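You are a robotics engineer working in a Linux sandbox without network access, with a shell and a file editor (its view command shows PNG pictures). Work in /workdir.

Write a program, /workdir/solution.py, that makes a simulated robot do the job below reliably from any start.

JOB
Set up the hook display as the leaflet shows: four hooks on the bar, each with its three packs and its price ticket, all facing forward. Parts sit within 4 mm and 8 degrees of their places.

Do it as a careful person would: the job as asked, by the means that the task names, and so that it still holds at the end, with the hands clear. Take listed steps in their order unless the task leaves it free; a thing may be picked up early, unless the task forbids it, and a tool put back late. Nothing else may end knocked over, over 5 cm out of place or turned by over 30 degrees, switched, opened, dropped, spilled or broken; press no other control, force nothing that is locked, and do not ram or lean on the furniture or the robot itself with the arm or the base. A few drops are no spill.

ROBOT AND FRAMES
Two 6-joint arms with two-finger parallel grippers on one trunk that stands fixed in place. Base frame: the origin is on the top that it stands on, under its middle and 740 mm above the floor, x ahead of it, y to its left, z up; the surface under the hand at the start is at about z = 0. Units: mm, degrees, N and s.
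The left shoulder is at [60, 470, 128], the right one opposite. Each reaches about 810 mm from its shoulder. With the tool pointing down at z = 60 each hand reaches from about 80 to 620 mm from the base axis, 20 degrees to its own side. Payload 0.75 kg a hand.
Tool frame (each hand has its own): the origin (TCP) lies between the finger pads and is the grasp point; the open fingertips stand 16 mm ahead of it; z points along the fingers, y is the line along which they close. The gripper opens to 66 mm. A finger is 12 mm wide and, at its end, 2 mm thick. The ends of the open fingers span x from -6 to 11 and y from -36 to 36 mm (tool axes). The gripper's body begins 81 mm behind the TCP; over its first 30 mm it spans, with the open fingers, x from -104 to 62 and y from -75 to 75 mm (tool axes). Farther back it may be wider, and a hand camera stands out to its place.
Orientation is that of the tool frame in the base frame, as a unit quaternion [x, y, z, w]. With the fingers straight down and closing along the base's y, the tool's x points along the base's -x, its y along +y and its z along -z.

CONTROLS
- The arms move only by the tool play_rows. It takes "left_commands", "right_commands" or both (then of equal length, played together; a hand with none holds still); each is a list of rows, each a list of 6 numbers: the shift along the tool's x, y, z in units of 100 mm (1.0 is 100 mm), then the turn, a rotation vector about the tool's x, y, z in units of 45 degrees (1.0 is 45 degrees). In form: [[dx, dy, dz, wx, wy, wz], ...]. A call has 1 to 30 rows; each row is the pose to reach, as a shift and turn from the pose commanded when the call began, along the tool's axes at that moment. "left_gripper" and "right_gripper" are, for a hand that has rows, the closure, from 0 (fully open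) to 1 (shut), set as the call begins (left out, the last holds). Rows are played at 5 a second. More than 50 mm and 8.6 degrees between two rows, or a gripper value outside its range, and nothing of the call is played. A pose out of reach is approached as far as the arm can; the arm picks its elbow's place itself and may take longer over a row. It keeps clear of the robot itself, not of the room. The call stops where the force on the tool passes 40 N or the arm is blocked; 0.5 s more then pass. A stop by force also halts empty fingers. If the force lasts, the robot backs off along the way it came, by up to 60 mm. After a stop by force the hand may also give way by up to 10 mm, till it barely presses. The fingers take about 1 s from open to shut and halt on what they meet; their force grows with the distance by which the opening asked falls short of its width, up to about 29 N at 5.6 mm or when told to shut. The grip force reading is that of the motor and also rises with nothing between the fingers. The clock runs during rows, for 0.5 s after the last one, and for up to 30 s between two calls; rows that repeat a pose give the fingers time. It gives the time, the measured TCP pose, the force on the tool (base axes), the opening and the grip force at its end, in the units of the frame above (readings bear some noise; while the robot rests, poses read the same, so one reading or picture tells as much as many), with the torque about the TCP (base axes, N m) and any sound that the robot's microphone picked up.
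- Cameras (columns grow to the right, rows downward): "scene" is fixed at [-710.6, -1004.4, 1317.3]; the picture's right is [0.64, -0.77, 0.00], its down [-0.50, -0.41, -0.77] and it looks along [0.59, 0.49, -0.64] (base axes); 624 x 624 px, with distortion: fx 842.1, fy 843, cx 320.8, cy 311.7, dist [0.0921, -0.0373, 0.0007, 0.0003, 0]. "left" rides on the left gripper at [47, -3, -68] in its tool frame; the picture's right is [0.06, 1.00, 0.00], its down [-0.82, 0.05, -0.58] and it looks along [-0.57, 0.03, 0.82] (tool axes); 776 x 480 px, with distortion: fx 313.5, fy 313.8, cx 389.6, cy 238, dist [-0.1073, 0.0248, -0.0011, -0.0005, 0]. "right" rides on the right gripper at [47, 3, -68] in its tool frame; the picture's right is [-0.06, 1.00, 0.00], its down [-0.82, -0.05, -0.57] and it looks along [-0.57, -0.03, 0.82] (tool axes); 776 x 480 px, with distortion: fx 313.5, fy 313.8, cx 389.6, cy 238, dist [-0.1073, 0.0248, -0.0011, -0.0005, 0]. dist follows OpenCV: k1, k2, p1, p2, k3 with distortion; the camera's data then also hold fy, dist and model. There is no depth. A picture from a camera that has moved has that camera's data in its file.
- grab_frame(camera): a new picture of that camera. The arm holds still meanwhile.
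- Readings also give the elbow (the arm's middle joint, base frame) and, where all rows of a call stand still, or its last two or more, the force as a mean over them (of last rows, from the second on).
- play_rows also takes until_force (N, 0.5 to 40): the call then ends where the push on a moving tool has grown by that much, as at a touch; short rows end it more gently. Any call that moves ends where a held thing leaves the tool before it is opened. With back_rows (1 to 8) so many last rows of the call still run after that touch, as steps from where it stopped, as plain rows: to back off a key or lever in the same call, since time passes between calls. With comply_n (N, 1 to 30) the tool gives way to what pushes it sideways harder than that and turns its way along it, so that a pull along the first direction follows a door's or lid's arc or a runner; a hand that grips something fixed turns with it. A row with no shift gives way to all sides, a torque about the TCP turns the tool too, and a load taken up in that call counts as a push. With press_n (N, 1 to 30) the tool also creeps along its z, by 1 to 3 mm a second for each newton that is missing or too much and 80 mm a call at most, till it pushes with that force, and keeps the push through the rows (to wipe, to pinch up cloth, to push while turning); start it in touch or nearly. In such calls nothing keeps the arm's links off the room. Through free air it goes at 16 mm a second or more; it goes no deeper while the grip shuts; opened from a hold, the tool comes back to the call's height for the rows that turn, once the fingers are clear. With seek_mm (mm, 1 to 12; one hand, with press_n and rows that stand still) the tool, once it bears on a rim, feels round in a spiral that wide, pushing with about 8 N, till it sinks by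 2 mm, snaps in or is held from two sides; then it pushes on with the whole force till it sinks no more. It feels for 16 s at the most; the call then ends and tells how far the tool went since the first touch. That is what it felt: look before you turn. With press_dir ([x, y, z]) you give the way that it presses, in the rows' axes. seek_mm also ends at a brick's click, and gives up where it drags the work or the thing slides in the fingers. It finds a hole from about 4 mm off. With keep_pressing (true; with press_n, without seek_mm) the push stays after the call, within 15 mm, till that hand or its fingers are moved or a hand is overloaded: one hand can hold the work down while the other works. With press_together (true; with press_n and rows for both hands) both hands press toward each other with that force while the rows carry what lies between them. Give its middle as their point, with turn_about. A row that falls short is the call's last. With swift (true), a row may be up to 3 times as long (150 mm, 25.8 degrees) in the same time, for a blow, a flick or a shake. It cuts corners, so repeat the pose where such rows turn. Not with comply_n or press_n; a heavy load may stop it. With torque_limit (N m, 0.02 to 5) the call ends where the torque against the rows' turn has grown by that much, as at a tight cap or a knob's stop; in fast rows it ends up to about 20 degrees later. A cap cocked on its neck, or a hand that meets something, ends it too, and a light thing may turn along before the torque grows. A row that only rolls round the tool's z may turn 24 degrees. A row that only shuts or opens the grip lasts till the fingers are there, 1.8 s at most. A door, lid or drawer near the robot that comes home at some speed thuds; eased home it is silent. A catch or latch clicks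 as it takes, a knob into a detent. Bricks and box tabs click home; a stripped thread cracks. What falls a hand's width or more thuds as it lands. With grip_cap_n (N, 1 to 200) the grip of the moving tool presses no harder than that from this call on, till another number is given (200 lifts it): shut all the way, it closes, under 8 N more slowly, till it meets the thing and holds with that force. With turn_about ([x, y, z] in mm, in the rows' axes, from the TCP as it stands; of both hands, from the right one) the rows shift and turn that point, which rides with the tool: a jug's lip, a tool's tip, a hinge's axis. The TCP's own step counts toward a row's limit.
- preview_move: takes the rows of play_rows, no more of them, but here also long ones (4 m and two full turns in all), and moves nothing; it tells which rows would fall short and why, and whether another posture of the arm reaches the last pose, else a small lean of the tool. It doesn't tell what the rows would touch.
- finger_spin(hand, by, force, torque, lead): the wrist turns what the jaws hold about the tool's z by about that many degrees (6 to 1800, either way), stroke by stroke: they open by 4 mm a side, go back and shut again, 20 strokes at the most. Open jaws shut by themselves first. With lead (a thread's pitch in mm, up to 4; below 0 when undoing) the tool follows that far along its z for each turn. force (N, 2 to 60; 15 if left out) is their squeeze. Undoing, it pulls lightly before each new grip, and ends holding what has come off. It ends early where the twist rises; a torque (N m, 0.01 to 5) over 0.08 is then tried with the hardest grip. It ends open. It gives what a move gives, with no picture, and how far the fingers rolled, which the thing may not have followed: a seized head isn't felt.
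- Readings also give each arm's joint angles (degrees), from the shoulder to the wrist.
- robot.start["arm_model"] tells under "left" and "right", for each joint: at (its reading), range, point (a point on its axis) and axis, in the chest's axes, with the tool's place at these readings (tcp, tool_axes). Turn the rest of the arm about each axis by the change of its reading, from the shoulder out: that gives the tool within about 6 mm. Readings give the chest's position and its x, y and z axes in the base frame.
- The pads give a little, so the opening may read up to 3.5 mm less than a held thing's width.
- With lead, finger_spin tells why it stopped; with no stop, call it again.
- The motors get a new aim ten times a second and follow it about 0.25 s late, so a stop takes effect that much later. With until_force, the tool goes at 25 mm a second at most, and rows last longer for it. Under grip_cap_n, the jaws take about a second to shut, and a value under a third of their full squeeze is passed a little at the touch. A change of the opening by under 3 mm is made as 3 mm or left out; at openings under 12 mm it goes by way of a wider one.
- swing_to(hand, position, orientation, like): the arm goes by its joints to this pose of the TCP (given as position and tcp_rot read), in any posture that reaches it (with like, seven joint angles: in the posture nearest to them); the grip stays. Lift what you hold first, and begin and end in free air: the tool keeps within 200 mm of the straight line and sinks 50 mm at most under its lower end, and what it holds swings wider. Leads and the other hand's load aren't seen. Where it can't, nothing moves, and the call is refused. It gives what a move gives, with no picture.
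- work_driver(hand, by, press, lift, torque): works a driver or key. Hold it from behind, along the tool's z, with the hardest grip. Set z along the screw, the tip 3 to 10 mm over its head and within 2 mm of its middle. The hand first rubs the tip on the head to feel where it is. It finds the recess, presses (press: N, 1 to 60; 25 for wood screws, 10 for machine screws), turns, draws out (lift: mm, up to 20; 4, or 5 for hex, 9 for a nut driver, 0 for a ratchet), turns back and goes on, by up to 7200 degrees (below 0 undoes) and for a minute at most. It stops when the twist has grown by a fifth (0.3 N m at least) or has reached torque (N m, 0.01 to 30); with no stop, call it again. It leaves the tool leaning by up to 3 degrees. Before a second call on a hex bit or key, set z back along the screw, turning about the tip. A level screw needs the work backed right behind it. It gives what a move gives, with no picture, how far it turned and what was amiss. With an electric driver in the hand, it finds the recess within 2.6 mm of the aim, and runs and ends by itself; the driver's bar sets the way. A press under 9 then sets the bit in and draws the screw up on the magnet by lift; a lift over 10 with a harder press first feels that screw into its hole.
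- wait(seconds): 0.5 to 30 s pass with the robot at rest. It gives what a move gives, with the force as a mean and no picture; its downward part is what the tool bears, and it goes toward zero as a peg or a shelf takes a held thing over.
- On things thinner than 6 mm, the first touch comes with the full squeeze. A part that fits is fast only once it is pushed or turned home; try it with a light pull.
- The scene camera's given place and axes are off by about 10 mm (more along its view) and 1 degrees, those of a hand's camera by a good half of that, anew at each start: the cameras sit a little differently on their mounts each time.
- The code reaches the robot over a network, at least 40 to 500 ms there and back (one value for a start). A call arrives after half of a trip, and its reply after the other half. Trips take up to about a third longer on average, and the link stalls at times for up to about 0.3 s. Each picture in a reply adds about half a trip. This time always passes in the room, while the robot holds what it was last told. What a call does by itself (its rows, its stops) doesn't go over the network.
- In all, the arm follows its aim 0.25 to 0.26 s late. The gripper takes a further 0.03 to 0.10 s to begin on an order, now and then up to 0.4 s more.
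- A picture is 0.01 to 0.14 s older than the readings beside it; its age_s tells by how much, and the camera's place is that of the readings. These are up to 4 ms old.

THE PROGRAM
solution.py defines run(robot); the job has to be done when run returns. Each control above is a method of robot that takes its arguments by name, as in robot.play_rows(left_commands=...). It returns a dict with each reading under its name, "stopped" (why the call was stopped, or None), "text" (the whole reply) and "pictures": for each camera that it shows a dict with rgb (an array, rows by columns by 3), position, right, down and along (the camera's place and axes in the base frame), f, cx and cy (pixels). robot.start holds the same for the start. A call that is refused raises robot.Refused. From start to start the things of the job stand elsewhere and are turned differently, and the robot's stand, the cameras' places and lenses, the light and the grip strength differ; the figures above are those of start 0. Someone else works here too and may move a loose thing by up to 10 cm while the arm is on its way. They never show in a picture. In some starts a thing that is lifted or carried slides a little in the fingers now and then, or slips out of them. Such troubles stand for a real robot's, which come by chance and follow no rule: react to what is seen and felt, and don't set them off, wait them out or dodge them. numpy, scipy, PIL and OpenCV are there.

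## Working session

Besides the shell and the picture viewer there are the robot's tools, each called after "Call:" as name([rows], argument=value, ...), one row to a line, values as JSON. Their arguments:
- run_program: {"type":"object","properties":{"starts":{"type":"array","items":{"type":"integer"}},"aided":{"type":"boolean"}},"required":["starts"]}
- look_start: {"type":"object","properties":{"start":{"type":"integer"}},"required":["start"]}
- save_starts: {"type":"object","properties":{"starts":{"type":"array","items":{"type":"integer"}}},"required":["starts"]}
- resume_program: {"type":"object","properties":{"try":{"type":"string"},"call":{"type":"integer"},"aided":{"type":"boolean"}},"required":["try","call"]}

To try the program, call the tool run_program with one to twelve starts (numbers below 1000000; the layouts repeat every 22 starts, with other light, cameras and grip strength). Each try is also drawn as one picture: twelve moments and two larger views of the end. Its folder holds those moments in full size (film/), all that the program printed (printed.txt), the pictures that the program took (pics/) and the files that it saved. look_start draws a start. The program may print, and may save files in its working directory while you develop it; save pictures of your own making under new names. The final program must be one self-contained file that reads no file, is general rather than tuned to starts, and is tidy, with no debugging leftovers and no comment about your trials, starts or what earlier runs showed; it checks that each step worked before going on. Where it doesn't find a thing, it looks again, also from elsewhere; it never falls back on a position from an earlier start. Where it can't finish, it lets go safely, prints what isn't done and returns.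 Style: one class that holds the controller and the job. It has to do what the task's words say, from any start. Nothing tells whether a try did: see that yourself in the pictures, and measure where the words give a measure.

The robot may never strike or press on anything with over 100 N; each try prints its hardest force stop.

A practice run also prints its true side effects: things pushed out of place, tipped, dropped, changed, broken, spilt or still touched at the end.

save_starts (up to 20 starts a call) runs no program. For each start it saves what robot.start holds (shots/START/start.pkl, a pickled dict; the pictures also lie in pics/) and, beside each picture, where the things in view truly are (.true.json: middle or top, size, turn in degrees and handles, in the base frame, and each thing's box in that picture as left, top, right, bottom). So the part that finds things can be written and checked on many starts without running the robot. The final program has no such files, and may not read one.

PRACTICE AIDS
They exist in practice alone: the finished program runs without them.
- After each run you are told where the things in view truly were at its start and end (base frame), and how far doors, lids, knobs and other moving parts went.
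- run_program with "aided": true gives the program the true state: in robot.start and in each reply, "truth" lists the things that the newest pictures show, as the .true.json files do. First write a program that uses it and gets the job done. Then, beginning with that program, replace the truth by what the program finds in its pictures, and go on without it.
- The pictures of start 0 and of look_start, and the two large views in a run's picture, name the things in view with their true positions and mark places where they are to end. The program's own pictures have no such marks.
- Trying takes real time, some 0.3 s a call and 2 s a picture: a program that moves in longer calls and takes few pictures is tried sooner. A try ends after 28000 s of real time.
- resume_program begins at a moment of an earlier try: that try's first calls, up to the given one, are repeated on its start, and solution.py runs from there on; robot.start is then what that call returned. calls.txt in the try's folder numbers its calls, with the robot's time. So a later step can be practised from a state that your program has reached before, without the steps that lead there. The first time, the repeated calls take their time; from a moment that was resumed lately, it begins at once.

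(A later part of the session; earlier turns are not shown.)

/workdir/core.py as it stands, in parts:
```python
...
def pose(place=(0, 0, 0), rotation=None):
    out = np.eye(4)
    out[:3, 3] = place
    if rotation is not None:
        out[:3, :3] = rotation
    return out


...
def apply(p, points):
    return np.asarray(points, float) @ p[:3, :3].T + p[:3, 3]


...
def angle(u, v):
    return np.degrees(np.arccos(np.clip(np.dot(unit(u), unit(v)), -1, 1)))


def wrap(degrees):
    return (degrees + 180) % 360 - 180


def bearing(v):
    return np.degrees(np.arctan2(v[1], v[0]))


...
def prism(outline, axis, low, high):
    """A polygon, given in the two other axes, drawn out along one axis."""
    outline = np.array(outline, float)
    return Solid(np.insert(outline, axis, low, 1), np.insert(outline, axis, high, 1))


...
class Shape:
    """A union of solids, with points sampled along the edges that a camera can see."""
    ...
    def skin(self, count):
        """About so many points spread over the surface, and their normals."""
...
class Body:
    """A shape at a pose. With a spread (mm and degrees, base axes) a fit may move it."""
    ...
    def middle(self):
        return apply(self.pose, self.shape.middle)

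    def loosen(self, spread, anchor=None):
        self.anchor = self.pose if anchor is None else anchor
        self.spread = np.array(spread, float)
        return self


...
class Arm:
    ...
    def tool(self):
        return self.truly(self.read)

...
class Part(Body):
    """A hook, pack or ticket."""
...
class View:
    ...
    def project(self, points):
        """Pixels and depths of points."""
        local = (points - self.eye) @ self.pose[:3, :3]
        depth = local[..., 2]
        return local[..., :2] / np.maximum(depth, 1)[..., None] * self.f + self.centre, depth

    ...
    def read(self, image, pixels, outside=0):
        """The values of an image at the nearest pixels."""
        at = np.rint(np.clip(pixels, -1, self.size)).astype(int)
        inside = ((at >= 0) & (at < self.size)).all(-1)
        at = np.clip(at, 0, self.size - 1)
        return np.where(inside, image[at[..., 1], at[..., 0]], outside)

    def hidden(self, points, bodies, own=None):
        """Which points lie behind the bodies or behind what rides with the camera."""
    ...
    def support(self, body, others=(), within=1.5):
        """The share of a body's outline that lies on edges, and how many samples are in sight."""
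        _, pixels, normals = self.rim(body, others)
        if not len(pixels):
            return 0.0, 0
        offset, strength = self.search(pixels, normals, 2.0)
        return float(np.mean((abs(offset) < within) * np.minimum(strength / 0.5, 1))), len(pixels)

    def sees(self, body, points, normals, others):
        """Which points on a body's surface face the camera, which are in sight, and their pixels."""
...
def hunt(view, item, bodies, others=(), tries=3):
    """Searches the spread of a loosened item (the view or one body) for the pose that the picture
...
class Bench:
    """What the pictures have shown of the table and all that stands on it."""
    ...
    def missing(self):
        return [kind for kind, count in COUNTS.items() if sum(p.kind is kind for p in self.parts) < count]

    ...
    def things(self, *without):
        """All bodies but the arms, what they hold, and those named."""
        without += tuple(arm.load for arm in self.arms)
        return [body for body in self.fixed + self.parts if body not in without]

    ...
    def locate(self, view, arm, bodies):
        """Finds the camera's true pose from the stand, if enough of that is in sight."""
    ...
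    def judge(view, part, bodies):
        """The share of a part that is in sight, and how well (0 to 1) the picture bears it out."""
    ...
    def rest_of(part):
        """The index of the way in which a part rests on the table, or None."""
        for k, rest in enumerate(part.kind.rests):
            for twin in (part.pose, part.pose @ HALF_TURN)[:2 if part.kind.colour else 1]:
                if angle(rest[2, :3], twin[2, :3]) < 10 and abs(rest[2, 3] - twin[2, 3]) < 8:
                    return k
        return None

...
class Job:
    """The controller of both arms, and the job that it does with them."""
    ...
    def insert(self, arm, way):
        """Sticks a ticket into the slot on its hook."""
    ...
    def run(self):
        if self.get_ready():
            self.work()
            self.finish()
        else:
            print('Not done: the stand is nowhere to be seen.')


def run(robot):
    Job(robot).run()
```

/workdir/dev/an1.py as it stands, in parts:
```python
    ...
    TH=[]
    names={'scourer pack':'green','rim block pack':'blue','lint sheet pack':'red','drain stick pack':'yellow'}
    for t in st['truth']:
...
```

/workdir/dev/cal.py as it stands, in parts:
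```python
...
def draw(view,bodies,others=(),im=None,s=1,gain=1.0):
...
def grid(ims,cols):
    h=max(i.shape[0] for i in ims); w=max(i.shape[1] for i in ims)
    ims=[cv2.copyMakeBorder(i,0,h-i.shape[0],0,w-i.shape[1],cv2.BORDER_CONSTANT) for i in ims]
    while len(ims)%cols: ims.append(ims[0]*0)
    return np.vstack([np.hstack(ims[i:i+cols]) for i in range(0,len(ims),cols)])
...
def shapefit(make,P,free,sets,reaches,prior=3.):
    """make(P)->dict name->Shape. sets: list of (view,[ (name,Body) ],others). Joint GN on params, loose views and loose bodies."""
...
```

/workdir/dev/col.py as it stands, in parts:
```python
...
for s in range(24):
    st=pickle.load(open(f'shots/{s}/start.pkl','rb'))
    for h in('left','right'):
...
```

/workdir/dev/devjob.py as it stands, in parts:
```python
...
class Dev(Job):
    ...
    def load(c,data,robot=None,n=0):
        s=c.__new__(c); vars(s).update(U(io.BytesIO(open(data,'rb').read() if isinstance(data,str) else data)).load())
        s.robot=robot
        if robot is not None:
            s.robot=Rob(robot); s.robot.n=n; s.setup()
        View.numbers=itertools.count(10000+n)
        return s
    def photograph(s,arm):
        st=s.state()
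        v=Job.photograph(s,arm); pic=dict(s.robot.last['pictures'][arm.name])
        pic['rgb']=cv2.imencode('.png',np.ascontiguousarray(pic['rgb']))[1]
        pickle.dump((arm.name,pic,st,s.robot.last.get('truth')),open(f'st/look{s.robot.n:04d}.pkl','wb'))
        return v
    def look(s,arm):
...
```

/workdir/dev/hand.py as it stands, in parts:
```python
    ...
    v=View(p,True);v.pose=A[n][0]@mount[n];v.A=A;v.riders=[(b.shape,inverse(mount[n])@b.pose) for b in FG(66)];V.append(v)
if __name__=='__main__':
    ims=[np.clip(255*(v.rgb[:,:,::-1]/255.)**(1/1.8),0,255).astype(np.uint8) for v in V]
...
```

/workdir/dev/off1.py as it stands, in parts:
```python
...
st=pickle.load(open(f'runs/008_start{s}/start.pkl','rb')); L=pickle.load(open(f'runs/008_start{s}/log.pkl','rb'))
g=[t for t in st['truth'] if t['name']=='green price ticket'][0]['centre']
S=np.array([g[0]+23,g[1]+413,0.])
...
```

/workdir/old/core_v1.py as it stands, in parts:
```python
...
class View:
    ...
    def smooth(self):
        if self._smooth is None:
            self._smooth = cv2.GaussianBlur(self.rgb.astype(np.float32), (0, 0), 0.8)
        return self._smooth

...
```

```bash
cd /workdir && cat > dev/replay.py <<'E'
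# replay.py run [from] [to] [-v] [-o]: runs the perception on saved looks in sequence
from devjob import *
import glob,json,re
def looks(run): return sorted(glob.glob(f'runs/{run}/st/look*.pkl'))
def getlook(f):
    name,pic,st,tr=pickle.load(open(f,'rb')); pic['rgb']=cv2.imdecode(pic['rgb'],1); return name,pic,st,tr
class Fake:
    n=0;t=0;last={}
    def grab_frame(s,camera): return {'pictures':{camera:s.pic}}
def truth0(run):
    s=int(run.split('start')[1])%22
    return pickle.load(open(f'shots/{s}/start.pkl','rb')),[t for t in json.load(open(f'shots/{s}/pics/000_scene.true.json'))]
def alltruth(run):
    T=[]
    for f in looks(run):
        for t in pickle.load(open(f,'rb'))[3] or []:
            if not any(np.linalg.norm(np.subtract(t['centre'],u['centre']))<3 for u in T): T.append(t)
    return T
NAMES={'scourer pack':'green pack','rim block pack':'blue pack','lint sheet pack':'red pack','display hook':'hook'}
def compare(B,T,all=False):
    g=[t for t in T if t['name']=='green price ticket']
    off=np.array([g[0]['centre'][0]+23,g[0]['centre'][1]+413,0])-B.origin
    for p in B.parts:
        t=min(T,key=lambda t:np.linalg.norm(t['centre']-p.middle-off)); d=p.middle+off-t['centre']; y=wrap(bearing(p.pose[:3,0])-90-t['yaw'])
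        if p.kind.colour=='yellow' and np.linalg.norm(d)>20: bad=p.unsure
        else: bad=np.linalg.norm(d[:2])>5 or abs(d[2])>6 or (abs(y)>5 and B.rest_of(p)==0) or p.unsure or B.rest_of(p)!=0
        if bad or all: print('  ',p.kind,p.middle,'rest',B.rest_of(p),'front %.1f near %.0f doubt %.2f'%(p.front,p.nearest,p.doubt_left),'|',t['name'],d,round(y),t.get('tilt'))
def replay(run,a=0,b=99999,verbose=False,ov=False):
    j=None; t0=time.process_time(); done=None;k=0
    for f in looks(run):
        n=int(f[-8:-4])
        if not a<=n<=b: continue
        name,pic,st,tr=getlook(f); s=Dev.load(st,None,n)
        if s.bench is None: last=(name,pic); continue
        if j is None:
            j=s; j.robot=Fake(); j.f=sys.stdout if verbose else open(os.devnull,'w'); j.t0=time.time()
            if a==0: j.bench=Bench(j.bench.origin,j.arms,j.dice)
        for x,y in zip(j.arms,s.arms): x.read,x.width=y.read,y.width
        j.robot.pic=pic; j.robot.n=n; j.robot.last={'pictures':{name:pic}}; k+=1
        arm=j.arms[name=='right']
        if ov or verbose:
            j.photograph=lambda arm:Job.photograph(j,arm); os.chdir('tmp'); os.makedirs('ov',exist_ok=True); j.look(arm); os.chdir('..')
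        else: j.photograph=lambda arm:Job.photograph(j,arm); Job.look(j,arm)
        if done is None and not j.bench.missing() and not any(p.unsure for p in j.bench.parts): done=k
    print(run,'looks',k,'done after',done,'cpu %.0f'%(time.process_time()-t0),'missing',list(map(str,j.bench.missing())))
    return j
if __name__=='__main__':
    A=[x for x in sys.argv[1:] if x[0]!='-']
    j=replay(A[0],*map(int,A[1:]),verbose='-v' in sys.argv)
    compare(j.bench,alltruth(A[0]),'-a' in sys.argv)
E
cat > tmp/t2.py <<'E'
import sys; sys.path.insert(0,'/workdir/dev')
from replay import *
for r in sys.argv[1:]:
    j=Dev.load(f'runs/{r}/st/surveyed.pkl'); print(r,j.bench.origin); compare(j.bench,alltruth(r))
E
python tmp/t2.py 011_start{0,4,14,16,18,19}; for s in 0 4 14 16 18 19; do echo $s $(grep -c look runs/011_start$s/log.txt) $(grep -c '     - ' runs/011_start$s/log.txt) $(grep look runs/011_start$s/log.txt | tail -1 | cut -c1-30); done; grep -h '     - ' runs/011*/log.txt; python - <<'E'
import pickle
T=pickle.load(open('/workdir/runs/011_start0/st/look0012.pkl','rb'))[3]; print(T[0]); 
E
```

```text
011_start0 [444.9  -8.3   0. ]
   hook [ 88.8 186.9  16.7] rest 0 front 0.0 near 474 doubt 0.08 | display hook [ 1.9  8.2 -6.3] -1 0
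011_start4 [385.2 -66.2  -0. ]
   hook [523.1 238.8  12. ] rest 2 front 0.0 near 457 doubt 0.30 | display hook [ 0.9 -1.  -3. ] 87 90
   hook [593.9 -96.6  20.1] rest 0 front 0.0 near 693 doubt 0.50 | display hook [-2.2 -7.4 -2.9] -5 0
   green ticket [ 362.6 -486.8   28.8] rest 0 front 0.0 near 484 doubt 0.19 | green price ticket [ 0.4 -7.5  1.8] 0 0
011_start14 [382.8 -59.8  -0. ]
   yellow ticket [  94.9 -325.8   22.5] rest 0 front 0.0 near 776 doubt 1.00 | scourer pack [-114.9  -53.   -29.5] -25 0
   green pack [ 265.4 -490.9   50.7] rest 0 front 0.6 near 330 doubt 0.00 | scourer pack [-0.4 -0.2 -1.3] 0 0
   hook [435.9 352.3  46.3] rest None front 0.0 near 591 doubt 0.03 | display hook [ 0.2  1.1 -3.7] 1 48
   hook [594.7 266.6  15.4] rest 0 front 0.0 near 375 doubt 0.07 | display hook [ 4.9  3.3 -7.6] 3 0
011_start16 [ 441.5 -118.4   -0. ]
   hook [517.8 443.1  16.2] rest 0 front 0.0 near 518 doubt 0.29 | display hook [-0.7  0.5 -6.8] 0 0
   green pack [ 228.5 -411.1   11.7] rest 1 front 10.9 near 355 doubt 0.00 | scourer pack [-2.  -1.6 -1.3] 13 90
   hook [569.  -52.8  19.2] rest 0 front 0.0 near 584 doubt 0.57 | display hook [ 2.5 -2.3 -3.8] -2 0
   blue pack [ 360.2 -166.9   61.2] rest 0 front 6.2 near 287 doubt 0.24 | rim block pack [-0.3  0.5 -0.8] 0 0
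011_start18 [ 438.2 -112.4   -0. ]
   hook [293.4 -56.4  14.8] rest 3 front 0.0 near 415 doubt 0.28 | display hook [-1.8 -1.   1.8] 179 167
   red ticket [671.1 246.   30. ] rest 0 front 0.0 near 733 doubt 1.00 | lint sheet pack [ 12.9 -17.5 -37. ] -83 0
   hook [624.1 -78.   18.8] rest 0 front 0.0 near 763 doubt 0.73 | display hook [ 2.9  3.4 -4.2] 1 0
   red pack [661.4 267.4  64.9] rest 0 front 6.8 near 368 doubt 0.01 | lint sheet pack [ 3.2  3.9 -2.1] -1 0
011_start19 [434.2  34.7  -0. ]
   red pack [557.5 446.8  63.9] rest 0 front 3.5 near 540 doubt 0.01 | lint sheet pack [ 5.3  1.2 -3.1] 0 0
   hook [340.2 424.8  16.6] rest 0 front 0.0 near 356 doubt 0.09 | display hook [ 1.   4.1 -6.4] -2 0
   blue ticket [641.  282.6  24.2] rest 0 front 0.0 near 925 doubt 1.00 | rim block pack [ -4.2  22.9 -37.8] 63 0
   blue pack [647.1 259.3  61.4] rest 0 front 3.8 near 663 doubt 0.77 | rim block pack [ 1.8 -0.3 -0.6] 0 0
   hook [340.9 429.9  43.1] rest None front 0.0 near 566 doubt 0.86 | display hook [ 1.7  9.3 20.1] -8 0
   green ticket [ 412.7 -384.7   27.1] rest 0 front 0.0 near 261 doubt 0.08 | green price ticket [ 1.4 -6.3  0.1] 0 0
0 30 1 [89 t241 r287 c34] look right
4 15 2 [45 t124 r183 c38] look right
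14 30 5 [86 t228 r308 c62] look left 0
16 20 7 [61 t156 r201 c34] look right
18 27 3 [74 t189 r273 c62] look right
19 14 1 [44 t104 r163 c29] look left 0
     - red ticket [ 280.4 -285.2   28.7]
     - blue ticket [67.4 35.4 24.6]
     - green ticket [335.  -47.9  28.4]
     - hook [306.4 575.3  12.2]
     - red ticket [ 194.5 -146.1   24.7]
     - green ticket [ 359.4 -474.5   28. ]
     - blue ticket [ 419.3 -434.5   25.9]
     - yellow ticket [ 475.7 -435.8   22.5]
     - green ticket [ 419.7 -531.3   21.7]
     - red ticket [ 476.7 -531.7   23.9]
     - yellow ticket [ 477.2 -433.4   22.5]
     - blue ticket [ 334.8 -155.2   21.9]
     - green ticket [ 418.2 -532.    22.2]
     - yellow ticket [ 280.6 -601.6   29.1]
     - blue ticket [ 416.  -430.3   24.2]
     - red pack [675.  297.7  13.9]
     - yellow pack [302.9 -78.   24.4]
     - red ticket [206.  255.6  26.1]
     - green ticket [ 364.3 -480.5   24. ]
{'name': 'display hook', 'centre': [604.0, 237.0, 23.0], 'size': [30.0, 117.0, 46.0], 'yaw': -105.0, 'tilt': 0, 'foot_top_z': [0.0, 46.0]}
```

```bash
cd /workdir && cat > tmp/t3.py <<'E'
import sys; sys.path.insert(0,'/workdir/dev')
from replay import *
out=[];H=[]
for r in ['011_start%d'%k for k in (0,4,14,16,18,19)]:
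    J=Dev.load(f'runs/{r}/st/surveyed.pkl'); B=J.bench
    for f in looks(r)[3:]:
        name,pic,st,tr=getlook(f); j=Dev.load(st); j.robot=Fake(); j.robot.pic=pic; arm=j.arms[name=='right']
        v=Job.photograph(j,arm); v.pose=arm.tool@arm.mount
        c=B.fixtures['rack'].middle+Z*15; px,d=v.project(c)
        if 60<d<400 and (abs(px-v.centre)<v.centre*[.7,.7]).all() and not v.hidden(c[None],[B.stand])[0]:
            j.bench.locate(v,arm,[B.stand])
            im=draw(v,[],gain=1.2,s=3); im2=draw(v,[B.fixtures['rack']]+[p for p in B.parts if p.kind.name=='ticket'],gain=1.2,s=3)
            h=int(95*v.f/d*3); x,y=(px*3).astype(int)
            cr=lambda im:cv2.resize(cv2.getRectSubPix(im,(2*h,2*h),(float(x),float(y))),(440,440),interpolation=cv2.INTER_AREA)
            out.append((d,np.hstack([cr(im),cr(im2)])))
out.sort(key=lambda e:e[0]); print(len(out))
cv2.imwrite('tmp/a.jpg',grid([o[1] for o in out[:16:2]],2))
E
python tmp/t3.py
```

```text
29
```

View /workdir/tmp/a.jpg

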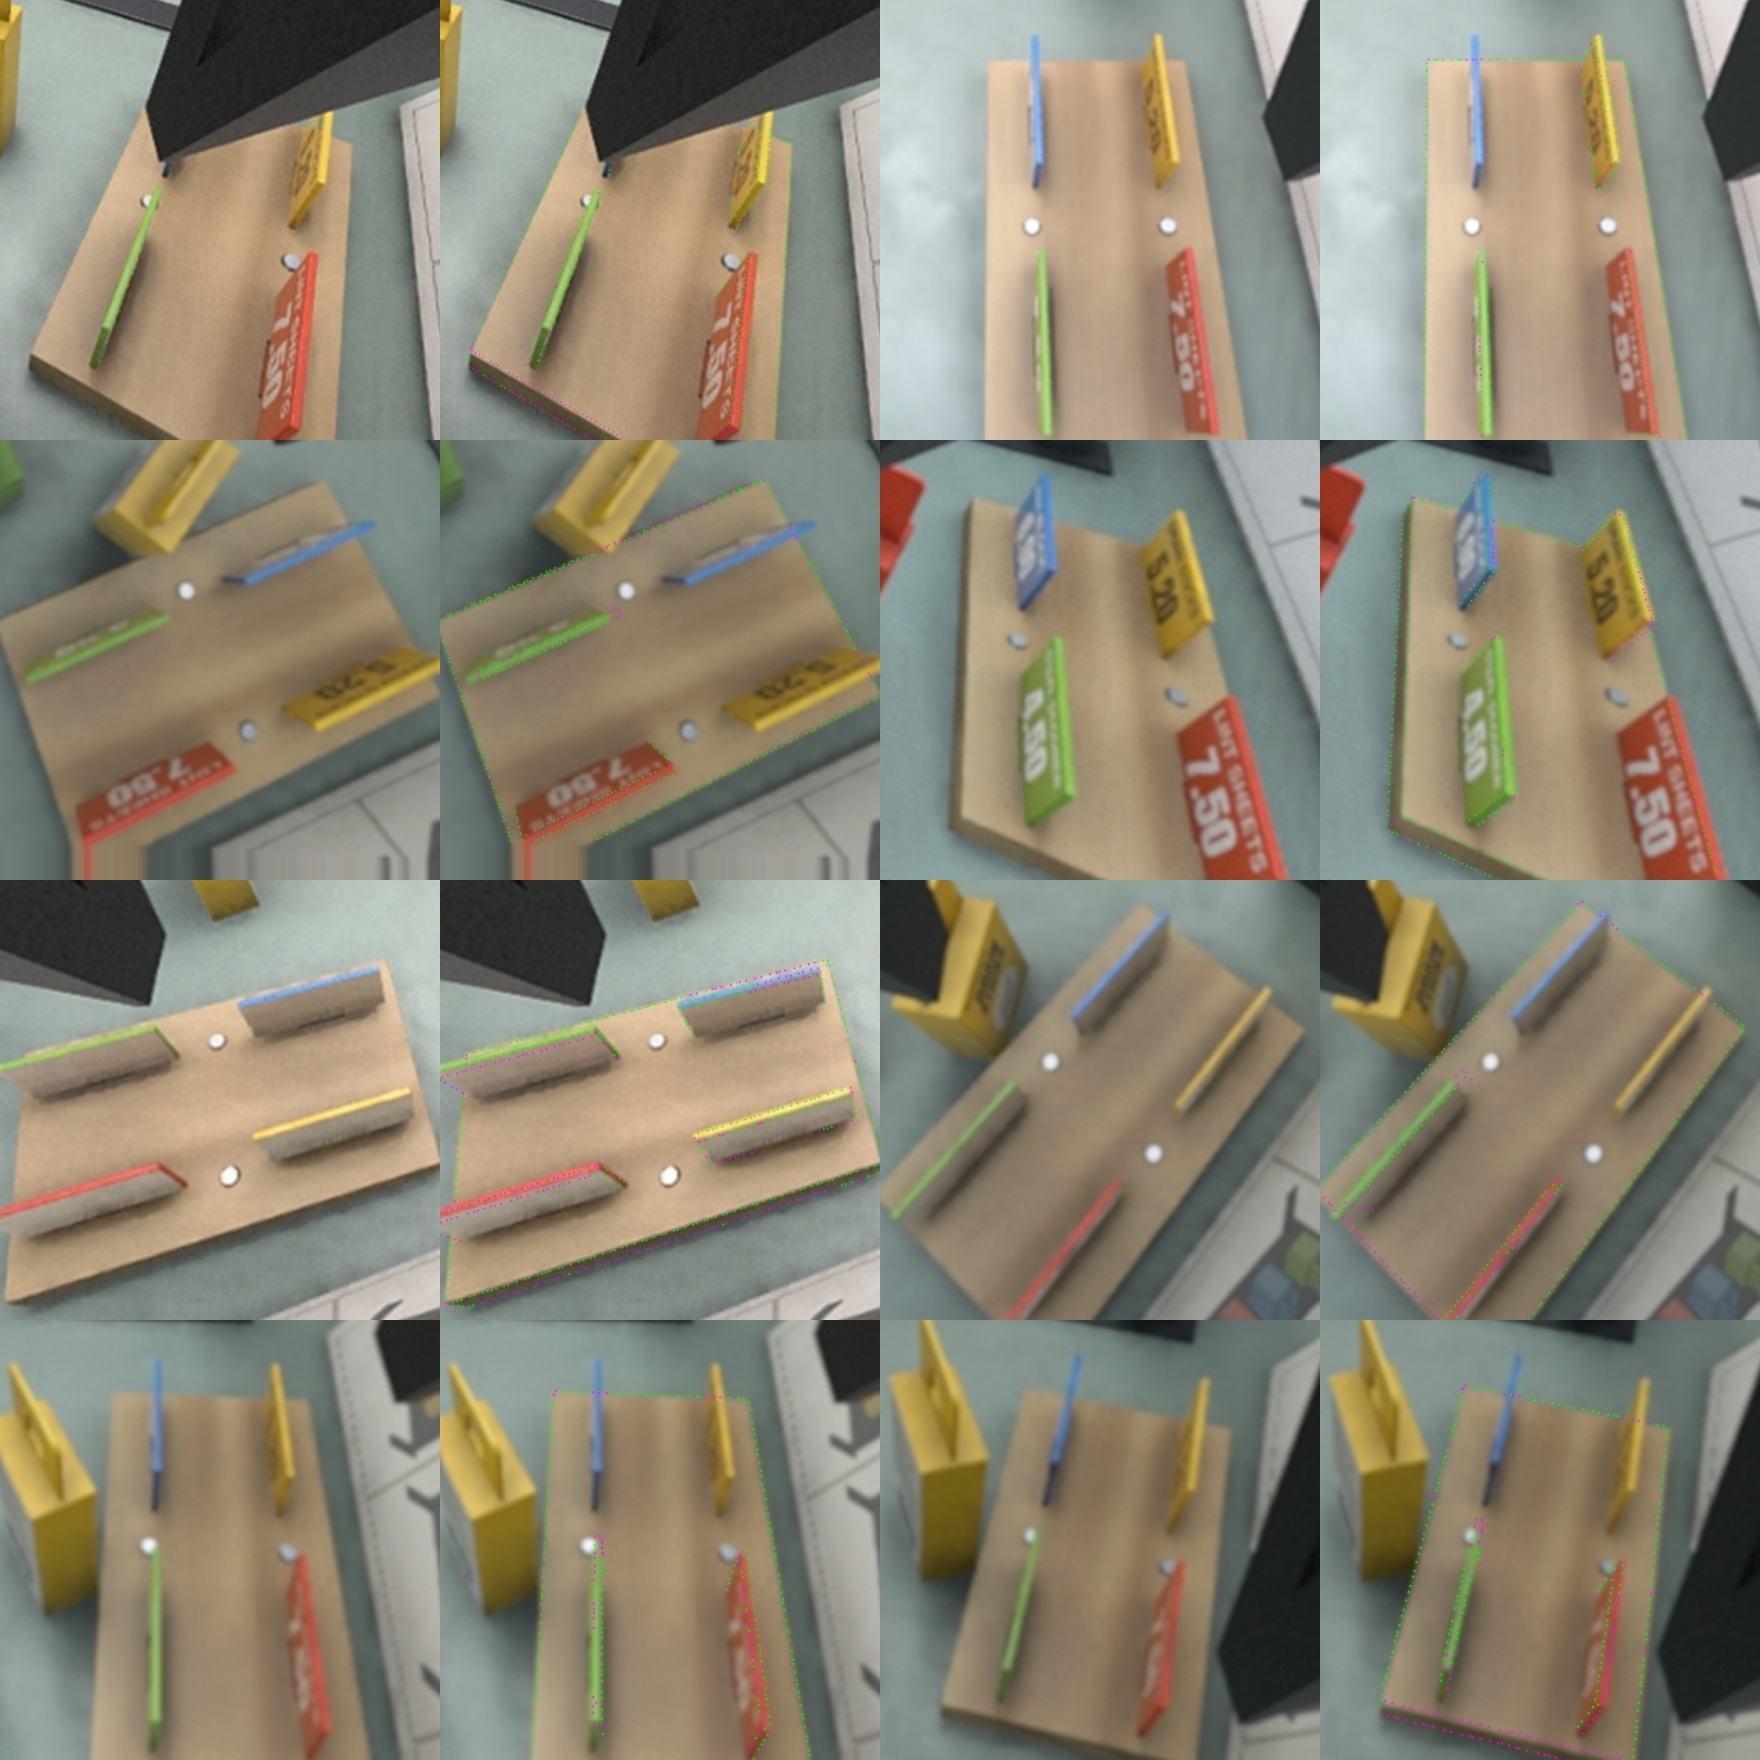

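```bash
cd /workdir && cat > tmp/t4.py <<'E'
import sys; sys.path.insert(0,'/workdir/dev')
from replay import *
H={c:[] for c in COLOURS};ims=[]
for r in ['011_start%d'%k for k in (0,4,14,16,18,19)]:
    J=Dev.load(f'runs/{r}/st/surveyed.pkl'); B=J.bench; h={c:[] for c in COLOURS}
    for f in looks(r)[3:]:
        name,pic,st,tr=getlook(f); j=Dev.load(st); j.robot=Fake(); j.robot.pic=pic; arm=j.arms[name=='right']
        v=Job.photograph(j,arm); v.pose=arm.tool@arm.mount; j.bench.locate(v,arm,[B.stand])
        hsv=cv2.cvtColor(v.smooth/255,cv2.COLOR_RGB2HSV)
        for c,o in zip(COLOURS,[(-23,-413),(-23,-317),(33,-413),(33,-317)]):
            p=Part(TICKETS[c],pose(B.origin+(*o,17)))
            if np.linalg.norm(p.middle-v.eye)<400 and v.eye[0]<p.middle[0]-60:
                k=p.kind; _,seen,px=v.sees(p,k.skin[k.printed],k.normals[k.printed],[B.stand])
                if seen.sum()>100:
                    a=np.array([v.read(hsv[...,i],px[seen]) for i in range(3)]).T; a=a[a[:,1]>np.median(a[:,1])]; a[:,0]=wrap(a[:,0]-100)+100; h[c].append(np.median(a,0)*[1,100,100])
        for p in B.parts:
            if p.kind is HOOKS and B.rest_of(p)==0 and np.linalg.norm(p.middle-v.eye)<300 and B.judge(v,p,B.things())[0]>.9:
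                q=Part(HOOKS,p.pose); hunt(v,q.loosen([4,4,3,6,6,6]),[q],B.things(p))
                print(r,f[-8:-4],'pitch %.1f z %.1f'%(np.degrees(np.arcsin(q.pose[2,0])),q.pose[2,3]),np.sqrt(np.diag(q.doubt)),np.round(B.judge(v,q,B.things(p)),2)*100)
                px,d=v.project(q.middle);hh=int(70*v.f/d*3); x,y=(px*3).astype(int)
                cr=lambda im:cv2.resize(cv2.getRectSubPix(im,(2*hh,2*hh),(float(x),float(y))),(440,440),interpolation=cv2.INTER_AREA)
                ims.append(cr(draw(v,[q],gain=1.2,s=3)))
    print(r,{c:np.median(x,0).round().tolist() for c,x in h.items() if x})
cv2.imwrite('tmp/a.jpg',grid(ims[:12],4))
E
python tmp/t4.py
```

```text
011_start0 {'green': [64.0, 55.0, 56.0], 'blue': [214.0, 18.0, 58.0], 'red': [17.0, 66.0, 66.0], 'yellow': [39.0, 78.0, 60.0]}
011_start4 {'green': [78.0, 61.0, 37.0], 'blue': [217.0, 38.0, 36.0], 'yellow': [40.0, 72.0, 51.0]}
011_start14 {'green': [68.0, 48.0, 34.0], 'red': [15.0, 67.0, 44.0], 'yellow': [40.0, 75.0, 47.0]}
011_start16 {'green': [67.0, 55.0, 45.0], 'blue': [217.0, 37.0, 50.0], 'red': [12.0, 73.0, 50.0], 'yellow': [40.0, 85.0, 45.0]}
011_start18 {'green': [78.0, 53.0, 45.0], 'blue': [216.0, 35.0, 56.0], 'red': [11.0, 66.0, 51.0], 'yellow': [43.0, 69.0, 56.0]}
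011_start19 {'blue': [218.0, 40.0, 60.0], 'red': [14.0, 63.0, 57.0], 'yellow': [40.0, 72.0, 65.0]}Traceback (most recent call last):
  File "/workdir/tmp/t4.py", line 24, in <module>
    cv2.imwrite('tmp/a.jpg',grid(ims[:12],4))
                            ~~~~^^^^^^^^^^^^
  File "/workdir/dev/cal.py", line 19, in grid
    h=max(i.shape[0] for i in ims); w=max(i.shape[1] for i in ims)
ValueError: max() iterable argument is empty
```

View /workdir/tmp/a.jpg

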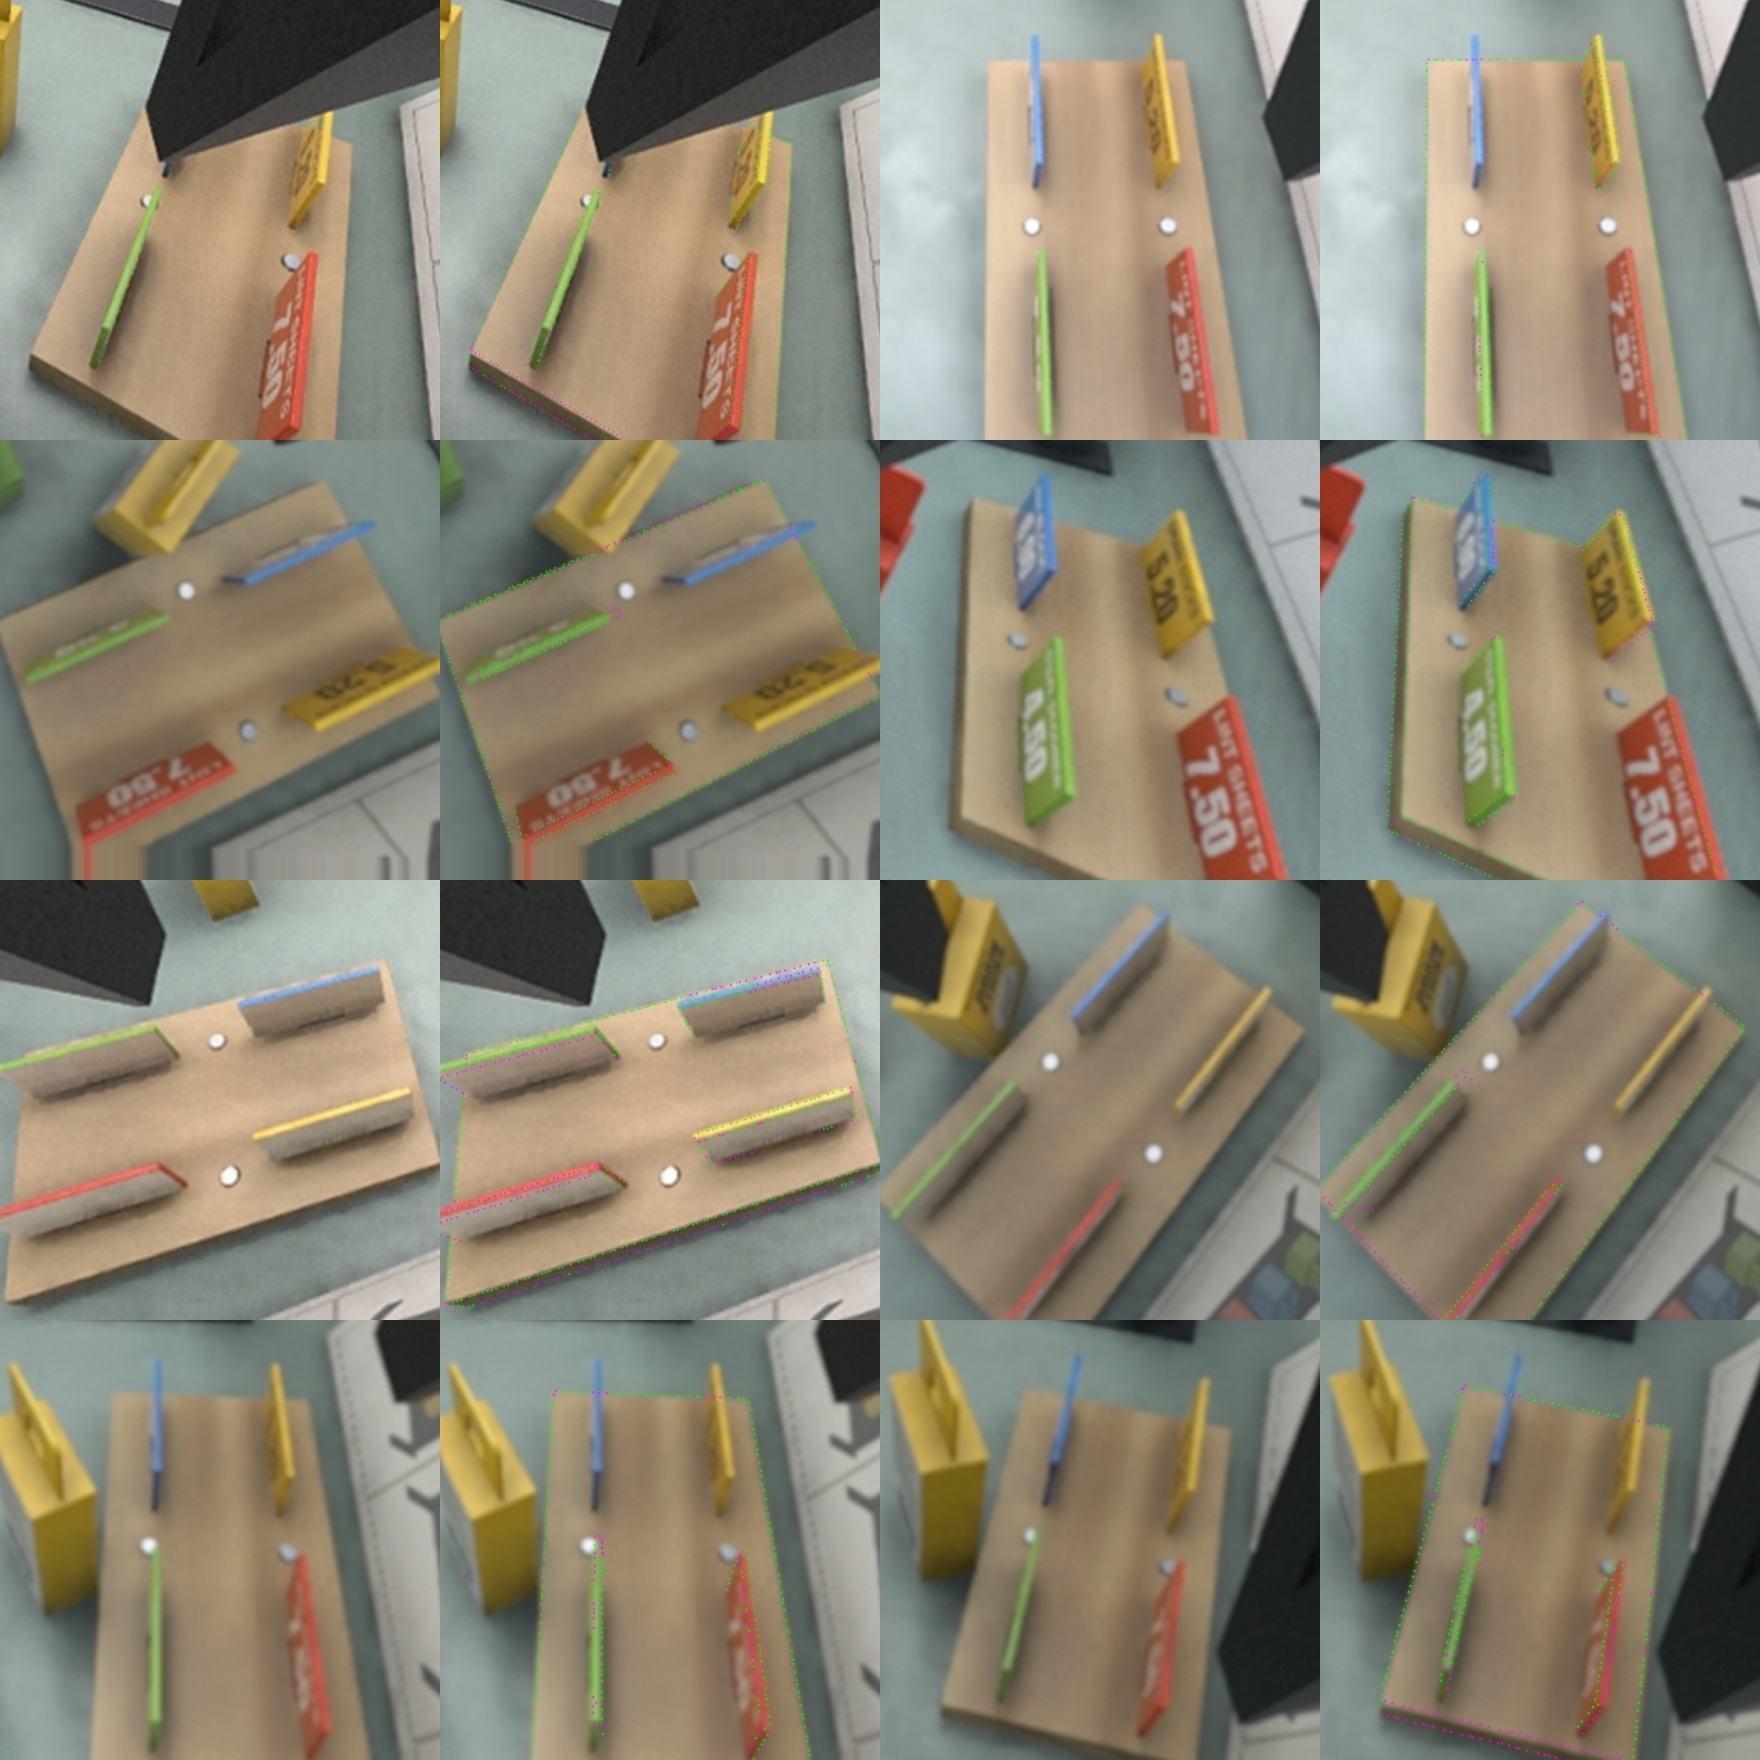

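```bash
cd /workdir && cat > tmp/t4.py <<'E'
import sys; sys.path.insert(0,'/workdir/dev')
from replay import *
ims=[]
def hs(a):
    h=cv2.cvtColor(np.float32(a)[None]/255,cv2.COLOR_RGB2HSV)[0]; h=h[h[:,1]>=np.median(h[:,1])]; h[:,0]=wrap(h[:,0]-100)+100; return np.median(h,0)[:2]*[1,100]
for r in ['011_start%d'%k for k in (0,4,14,16,18,19)]:
    J=Dev.load(f'runs/{r}/st/surveyed.pkl'); B=J.bench; h=collections.defaultdict(list); W={}
    for f in looks(r)[:2]:
        name,pic,st,tr=getlook(f); a=pic['rgb'].reshape(-1,3).astype(float); a=a[(a.sum(1)>np.percentile(a.sum(1),60))&(a.max(1)<250)]; w=np.median(a/a.mean(1,keepdims=True),0); W[name]=w
    for f in looks(r)[3:]:
        name,pic,st,tr=getlook(f); j=Dev.load(st); j.robot=Fake(); j.robot.pic=pic; arm=j.arms[name=='right']
        v=Job.photograph(j,arm); v.pose=arm.tool@arm.mount; j.bench.locate(v,arm,[B.stand])
        def add(key,px):
            a=np.array([v.read(v.smooth[...,i],px) for i in range(3)]).T; h[key].append(np.r_[hs(a),hs(a/W[name])])
        for c,o in zip(COLOURS,[(-23,-413),(-23,-317),(33,-413),(33,-317)]):
            p=Part(TICKETS[c],pose(B.origin+(*o,17)))
            if np.linalg.norm(p.middle-v.eye)<400 and v.eye[0]<p.middle[0]-60:
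                k=p.kind; _,seen,px=v.sees(p,k.skin[k.printed],k.normals[k.printed],B.things()[:4]+[q for q in B.parts if q.kind.name=='pack'])
                if seen.sum()>100: add('t'+c[0],px[seen])
        pts=apply(B.fixtures['rack'].pose,np.c_[np.zeros(30),np.linspace(-80,80,30),np.full(30,17)]); px,d=v.project(pts); ok=(d>50)&(d<400)&(v.read(v.valid,px)>0)&~v.hidden(pts,B.things())
        if ok.sum()>15: add('wood',px[ok])
        pts=B.cells*[1,1,0]+Z; px,d=v.project(pts); ok=(d>50)&(d<400)&(v.read(v.valid,px)>0)&~v.hidden(pts,B.things())
        if ok.sum()>15: add('tab',px[ok])
        for p in B.parts:
            if p.kind.name=='pack' and np.linalg.norm(p.middle-v.eye)<400:
                k=p.kind; _,seen,px=v.sees(p,k.skin[~k.printed],k.normals[~k.printed],B.things())
                if seen.sum()>60: add('p'+k.colour[0],px[seen])
            if p.kind is HOOKS and B.rest_of(p)==0 and np.linalg.norm(p.middle-v.eye)<300 and B.judge(v,p,B.things())[0]>.65:
                q=Part(HOOKS,p.pose); hunt(v,q.loosen([4,4,3,6,6,6]),[q],B.things(p))
                print(r,f[-8:-4],'pitch %.1f z %.1f'%(np.degrees(np.arcsin(q.pose[2,0])),q.pose[2,3]),np.sqrt(np.diag(q.doubt)),np.round(B.judge(v,q,B.things(p)),2)*100)
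                px,d=v.project(q.middle);hh=int(70*v.f/d*3); x,y=(px*3).astype(int)
                cr=lambda im:cv2.resize(cv2.getRectSubPix(im,(2*hh,2*hh),(float(x),float(y))),(440,440),interpolation=cv2.INTER_AREA)
                ims.append(cr(draw(v,[q],gain=1.2,s=3)))
    print(r,[(w*100).round().tolist() for w in W.values()]); print('   ',' '.join(f'{c}:'+'%d/%d>%d/%d'%tuple(np.median(x,0)) for c,x in sorted(h.items())))
cv2.imwrite('tmp/a.jpg',grid(ims[:8],4))
E
python tmp/t4.py
```

```text
011_start0 0048 pitch -0.4 z 26.9 [0.8 0.7 1.3 0.7 0.7 0.3] [79. 62.]
011_start0 [[102.0, 100.0, 98.0], [99.0, 100.0, 100.0]]
    pb:209/59>210/61 pg:83/67>82/67 pr:8/80>8/79 py:42/79>42/79 tab:85/13>95/12 tb:214/17>123/17 tg:63/54>62/54 tr:17/66>16/66 ty:38/77>38/78 wood:32/41>32/42
011_start4 [[96.0, 100.0, 104.0], [93.0, 100.0, 107.0]]
    pb:210/64>209/59 pg:90/63>86/66 pr:7/72>8/75 py:45/73>41/77 tab:157/13>90/12 tb:216/37>216/28 tg:78/61>72/63 ty:40/72>37/75 wood:33/34>30/42
011_start14 [[96.0, 100.0, 104.0], [93.0, 100.0, 107.0]]
    pb:210/64>209/59 pg:89/65>85/67 pr:8/72>8/75 py:45/77>41/80 tab:152/13>84/13 tg:67/47>59/52 tr:14/66>14/71 ty:40/75>36/78 wood:34/37>30/46
011_start16 [[96.0, 100.0, 105.0], [98.0, 99.0, 103.0]]
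    pb:213/61>211/59 pg:88/60>86/61 pr:7/74>7/75 py:42/76>42/77 tab:143/9>105/9 tb:216/36>215/37 tg:66/54>64/56 tr:11/72>12/73 ty:40/85>39/85 wood:31/38>32/41
011_start18 [[100.0, 100.0, 100.0], [94.0, 100.0, 106.0]]
    pb:212/70>211/66 pg:93/63>88/65 pr:6/70>7/73 py:45/71>42/75 tab:175/15>142/11 tb:215/34>215/26 tg:78/52>71/55 tr:11/66>11/70 ty:42/69>39/72 wood:35/31>32/39
011_start19 [[96.0, 99.0, 105.0], [93.0, 98.0, 109.0]]
    pb:213/69>210/65 pg:91/52>85/56 pr:7/71>7/74 py:43/77>41/81 tab:159/9>83/12 tb:217/40>211/29 tr:14/63>15/68 ty:39/72>37/76 wood:29/33>30/43
```

```bash
cd /workdir && cat > tmp/t5.py <<'E'
import sys; sys.path.insert(0,'/workdir/dev')
from replay import *
ims=[]
for r in ['011_start%d'%k for k in (0,4,14,16,18,19)]:
    J=Dev.load(f'runs/{r}/st/surveyed.pkl'); B=J.bench
    for f in looks(r)[3:]:
        name,pic,st,tr=getlook(f); j=Dev.load(st); j.robot=Fake(); j.robot.pic=pic; arm=j.arms[name=='right']
        v=Job.photograph(j,arm); v.pose=arm.tool@arm.mount; j.bench.locate(v,arm,[B.stand])
        for p in B.parts:
            if p.kind is HOOKS and B.rest_of(p)==0 and np.linalg.norm(p.middle-v.eye)<380 and B.judge(v,p,B.things())[0]>.6:
                q=Part(HOOKS,p.pose); hunt(v,q.loosen([5,5,4,6,6,6]),[q],B.things(p),tries=5); m=B.judge(v,q,B.things(p))
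                px,d=v.project(q.middle);hh=int(70*v.f/d*3); x,y=(px*3).astype(int)
                cr=lambda im:cv2.resize(cv2.getRectSubPix(im,(2*hh,2*hh),(float(x),float(y))),(440,440),interpolation=cv2.INTER_AREA)
                el=angle(v.eye-q.middle,Z)
                ims.append((-el,'%s %s pitch %.1f z %.1f m %.2f el %d'%(r[9:],f[-8:-4],np.degrees(np.arcsin(q.pose[2,0])),q.pose[2,3],m[1],el),cr(draw(v,[],gain=1.2,s=3))))
ims.sort(key=lambda e:e[0])
for e in ims[:16]: print(e[1])
cv2.imwrite('tmp/a.jpg',grid([e[2] for e in ims[:8]],4))
E
python tmp/t5.py
```

```text
0 0084 pitch 0.2 z 26.1 m 0.75 el 47
0 0086 pitch -0.6 z 26.0 m 0.68 el 44
0 0086 pitch -0.6 z 26.9 m 0.78 el 43
14 0037 pitch 0.3 z 23.2 m 0.75 el 40
16 0025 pitch 0.6 z 27.3 m 0.64 el 38
4 0027 pitch 7.1 z 33.0 m 0.72 el 37
4 0038 pitch 0.7 z 28.5 m 0.79 el 37
14 0025 pitch -0.2 z 25.9 m 0.79 el 34
14 0039 pitch -0.2 z 23.4 m 0.70 el 34
4 0032 pitch 0.2 z 27.6 m 0.72 el 33
0 0040 pitch 0.5 z 25.9 m 0.87 el 33
16 0025 pitch 0.4 z 26.6 m 0.75 el 32
18 0035 pitch 0.6 z 25.8 m 0.79 el 32
19 0028 pitch 0.6 z 32.9 m 0.82 el 30
16 0050 pitch 6.9 z 28.7 m 0.69 el 29
0 0046 pitch 2.5 z 29.4 m 0.74 el 29
```

View /workdir/tmp/a.jpg

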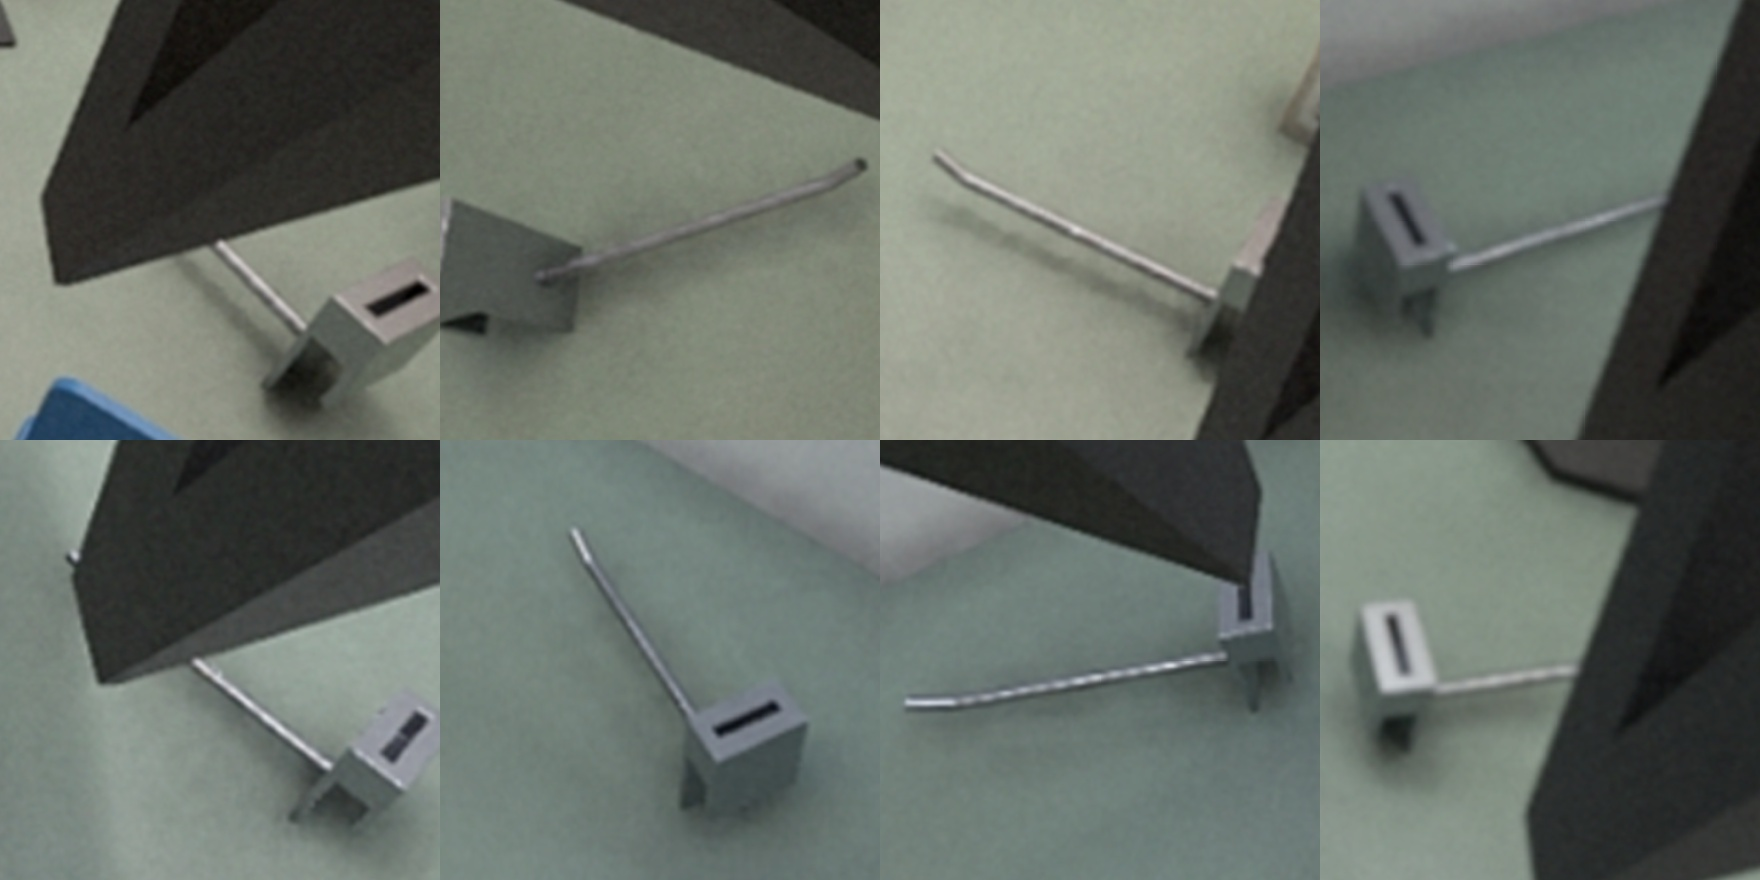

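```bash
cd /workdir && cat > tmp/t6.py <<'E'
import sys; sys.path.insert(0,'/workdir/dev')
from replay import *
from cal import shapefit
sets=[]
def make(P): return {'l':Shape([prism([(P['x'],P['z0']),(P['x']+2,P['z0']-1),(P['x']+P['d']+2,P['h']-1),(P['x']+P['d'],P['h'])],1,P['y0'],P['y1'])],3)}
P=dict(x=85,z0=3,d=152,h=270,y0=-607,y1=-243)
for r in ['011_start%d'%k for k in (0,4,14,16,18,19)]:
    J=Dev.load(f'runs/{r}/st/surveyed.pkl'); B=J.bench
    for f in looks(r)[3:]:
        name,pic,st,tr=getlook(f); j=Dev.load(st); j.robot=Fake(); j.robot.pic=pic; arm=j.arms[name=='right']
        v=Job.photograph(j,arm); v.pose=arm.tool@arm.mount; j.bench.locate(v,arm,[B.stand])
        b=Body(make(P)['l'],pose(B.origin))
        if v.located and v.support(b,B.things(B.fixtures['leaflet']))[1]>120 and len(sets)<25:
            v._ridges={};v.paint=None; sets.append((v,[('l',b)],B.things(B.fixtures['leaflet']),B))
print(len(sets))
shapefit(make,P,['x','d','h','y0','y1'],[s[:3] for s in sets],(25,20,15,10,8,5,3,3),30)
cv2.imwrite('tmp/a.jpg',grid([draw(v,[bs[0][1]]+B.fixed[4:],ot) for v,bs,ot,B in sets[::len(sets)//4][:4]],2))
E
python tmp/t6.py
```

```text
0
med nan x=85.00(30.00), d=152.00(30.00), h=270.00(30.00), y0=-607.00(30.00), y1=-243.00(30.00)
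numpy/_core/fromnumeric.py:3860: RuntimeWarning: Mean of empty slice.
  return _methods._mean(a, axis=axis, dtype=dtype,
numpy/_core/_methods.py:144: RuntimeWarning: invalid value encountered in scalar divide
  ret = ret.dtype.type(ret / rcount)
Traceback (most recent call last):
  File "/workdir/tmp/t6.py", line 17, in <module>
    cv2.imwrite('tmp/a.jpg',grid([draw(v,[bs[0][1]]+B.fixed[4:],ot) for v,bs,ot,B in sets[::len(sets)//4][:4]],2))
                                                                                     ~~~~^^^^^^^^^^^^^^^^
ValueError: slice step cannot be zero
```

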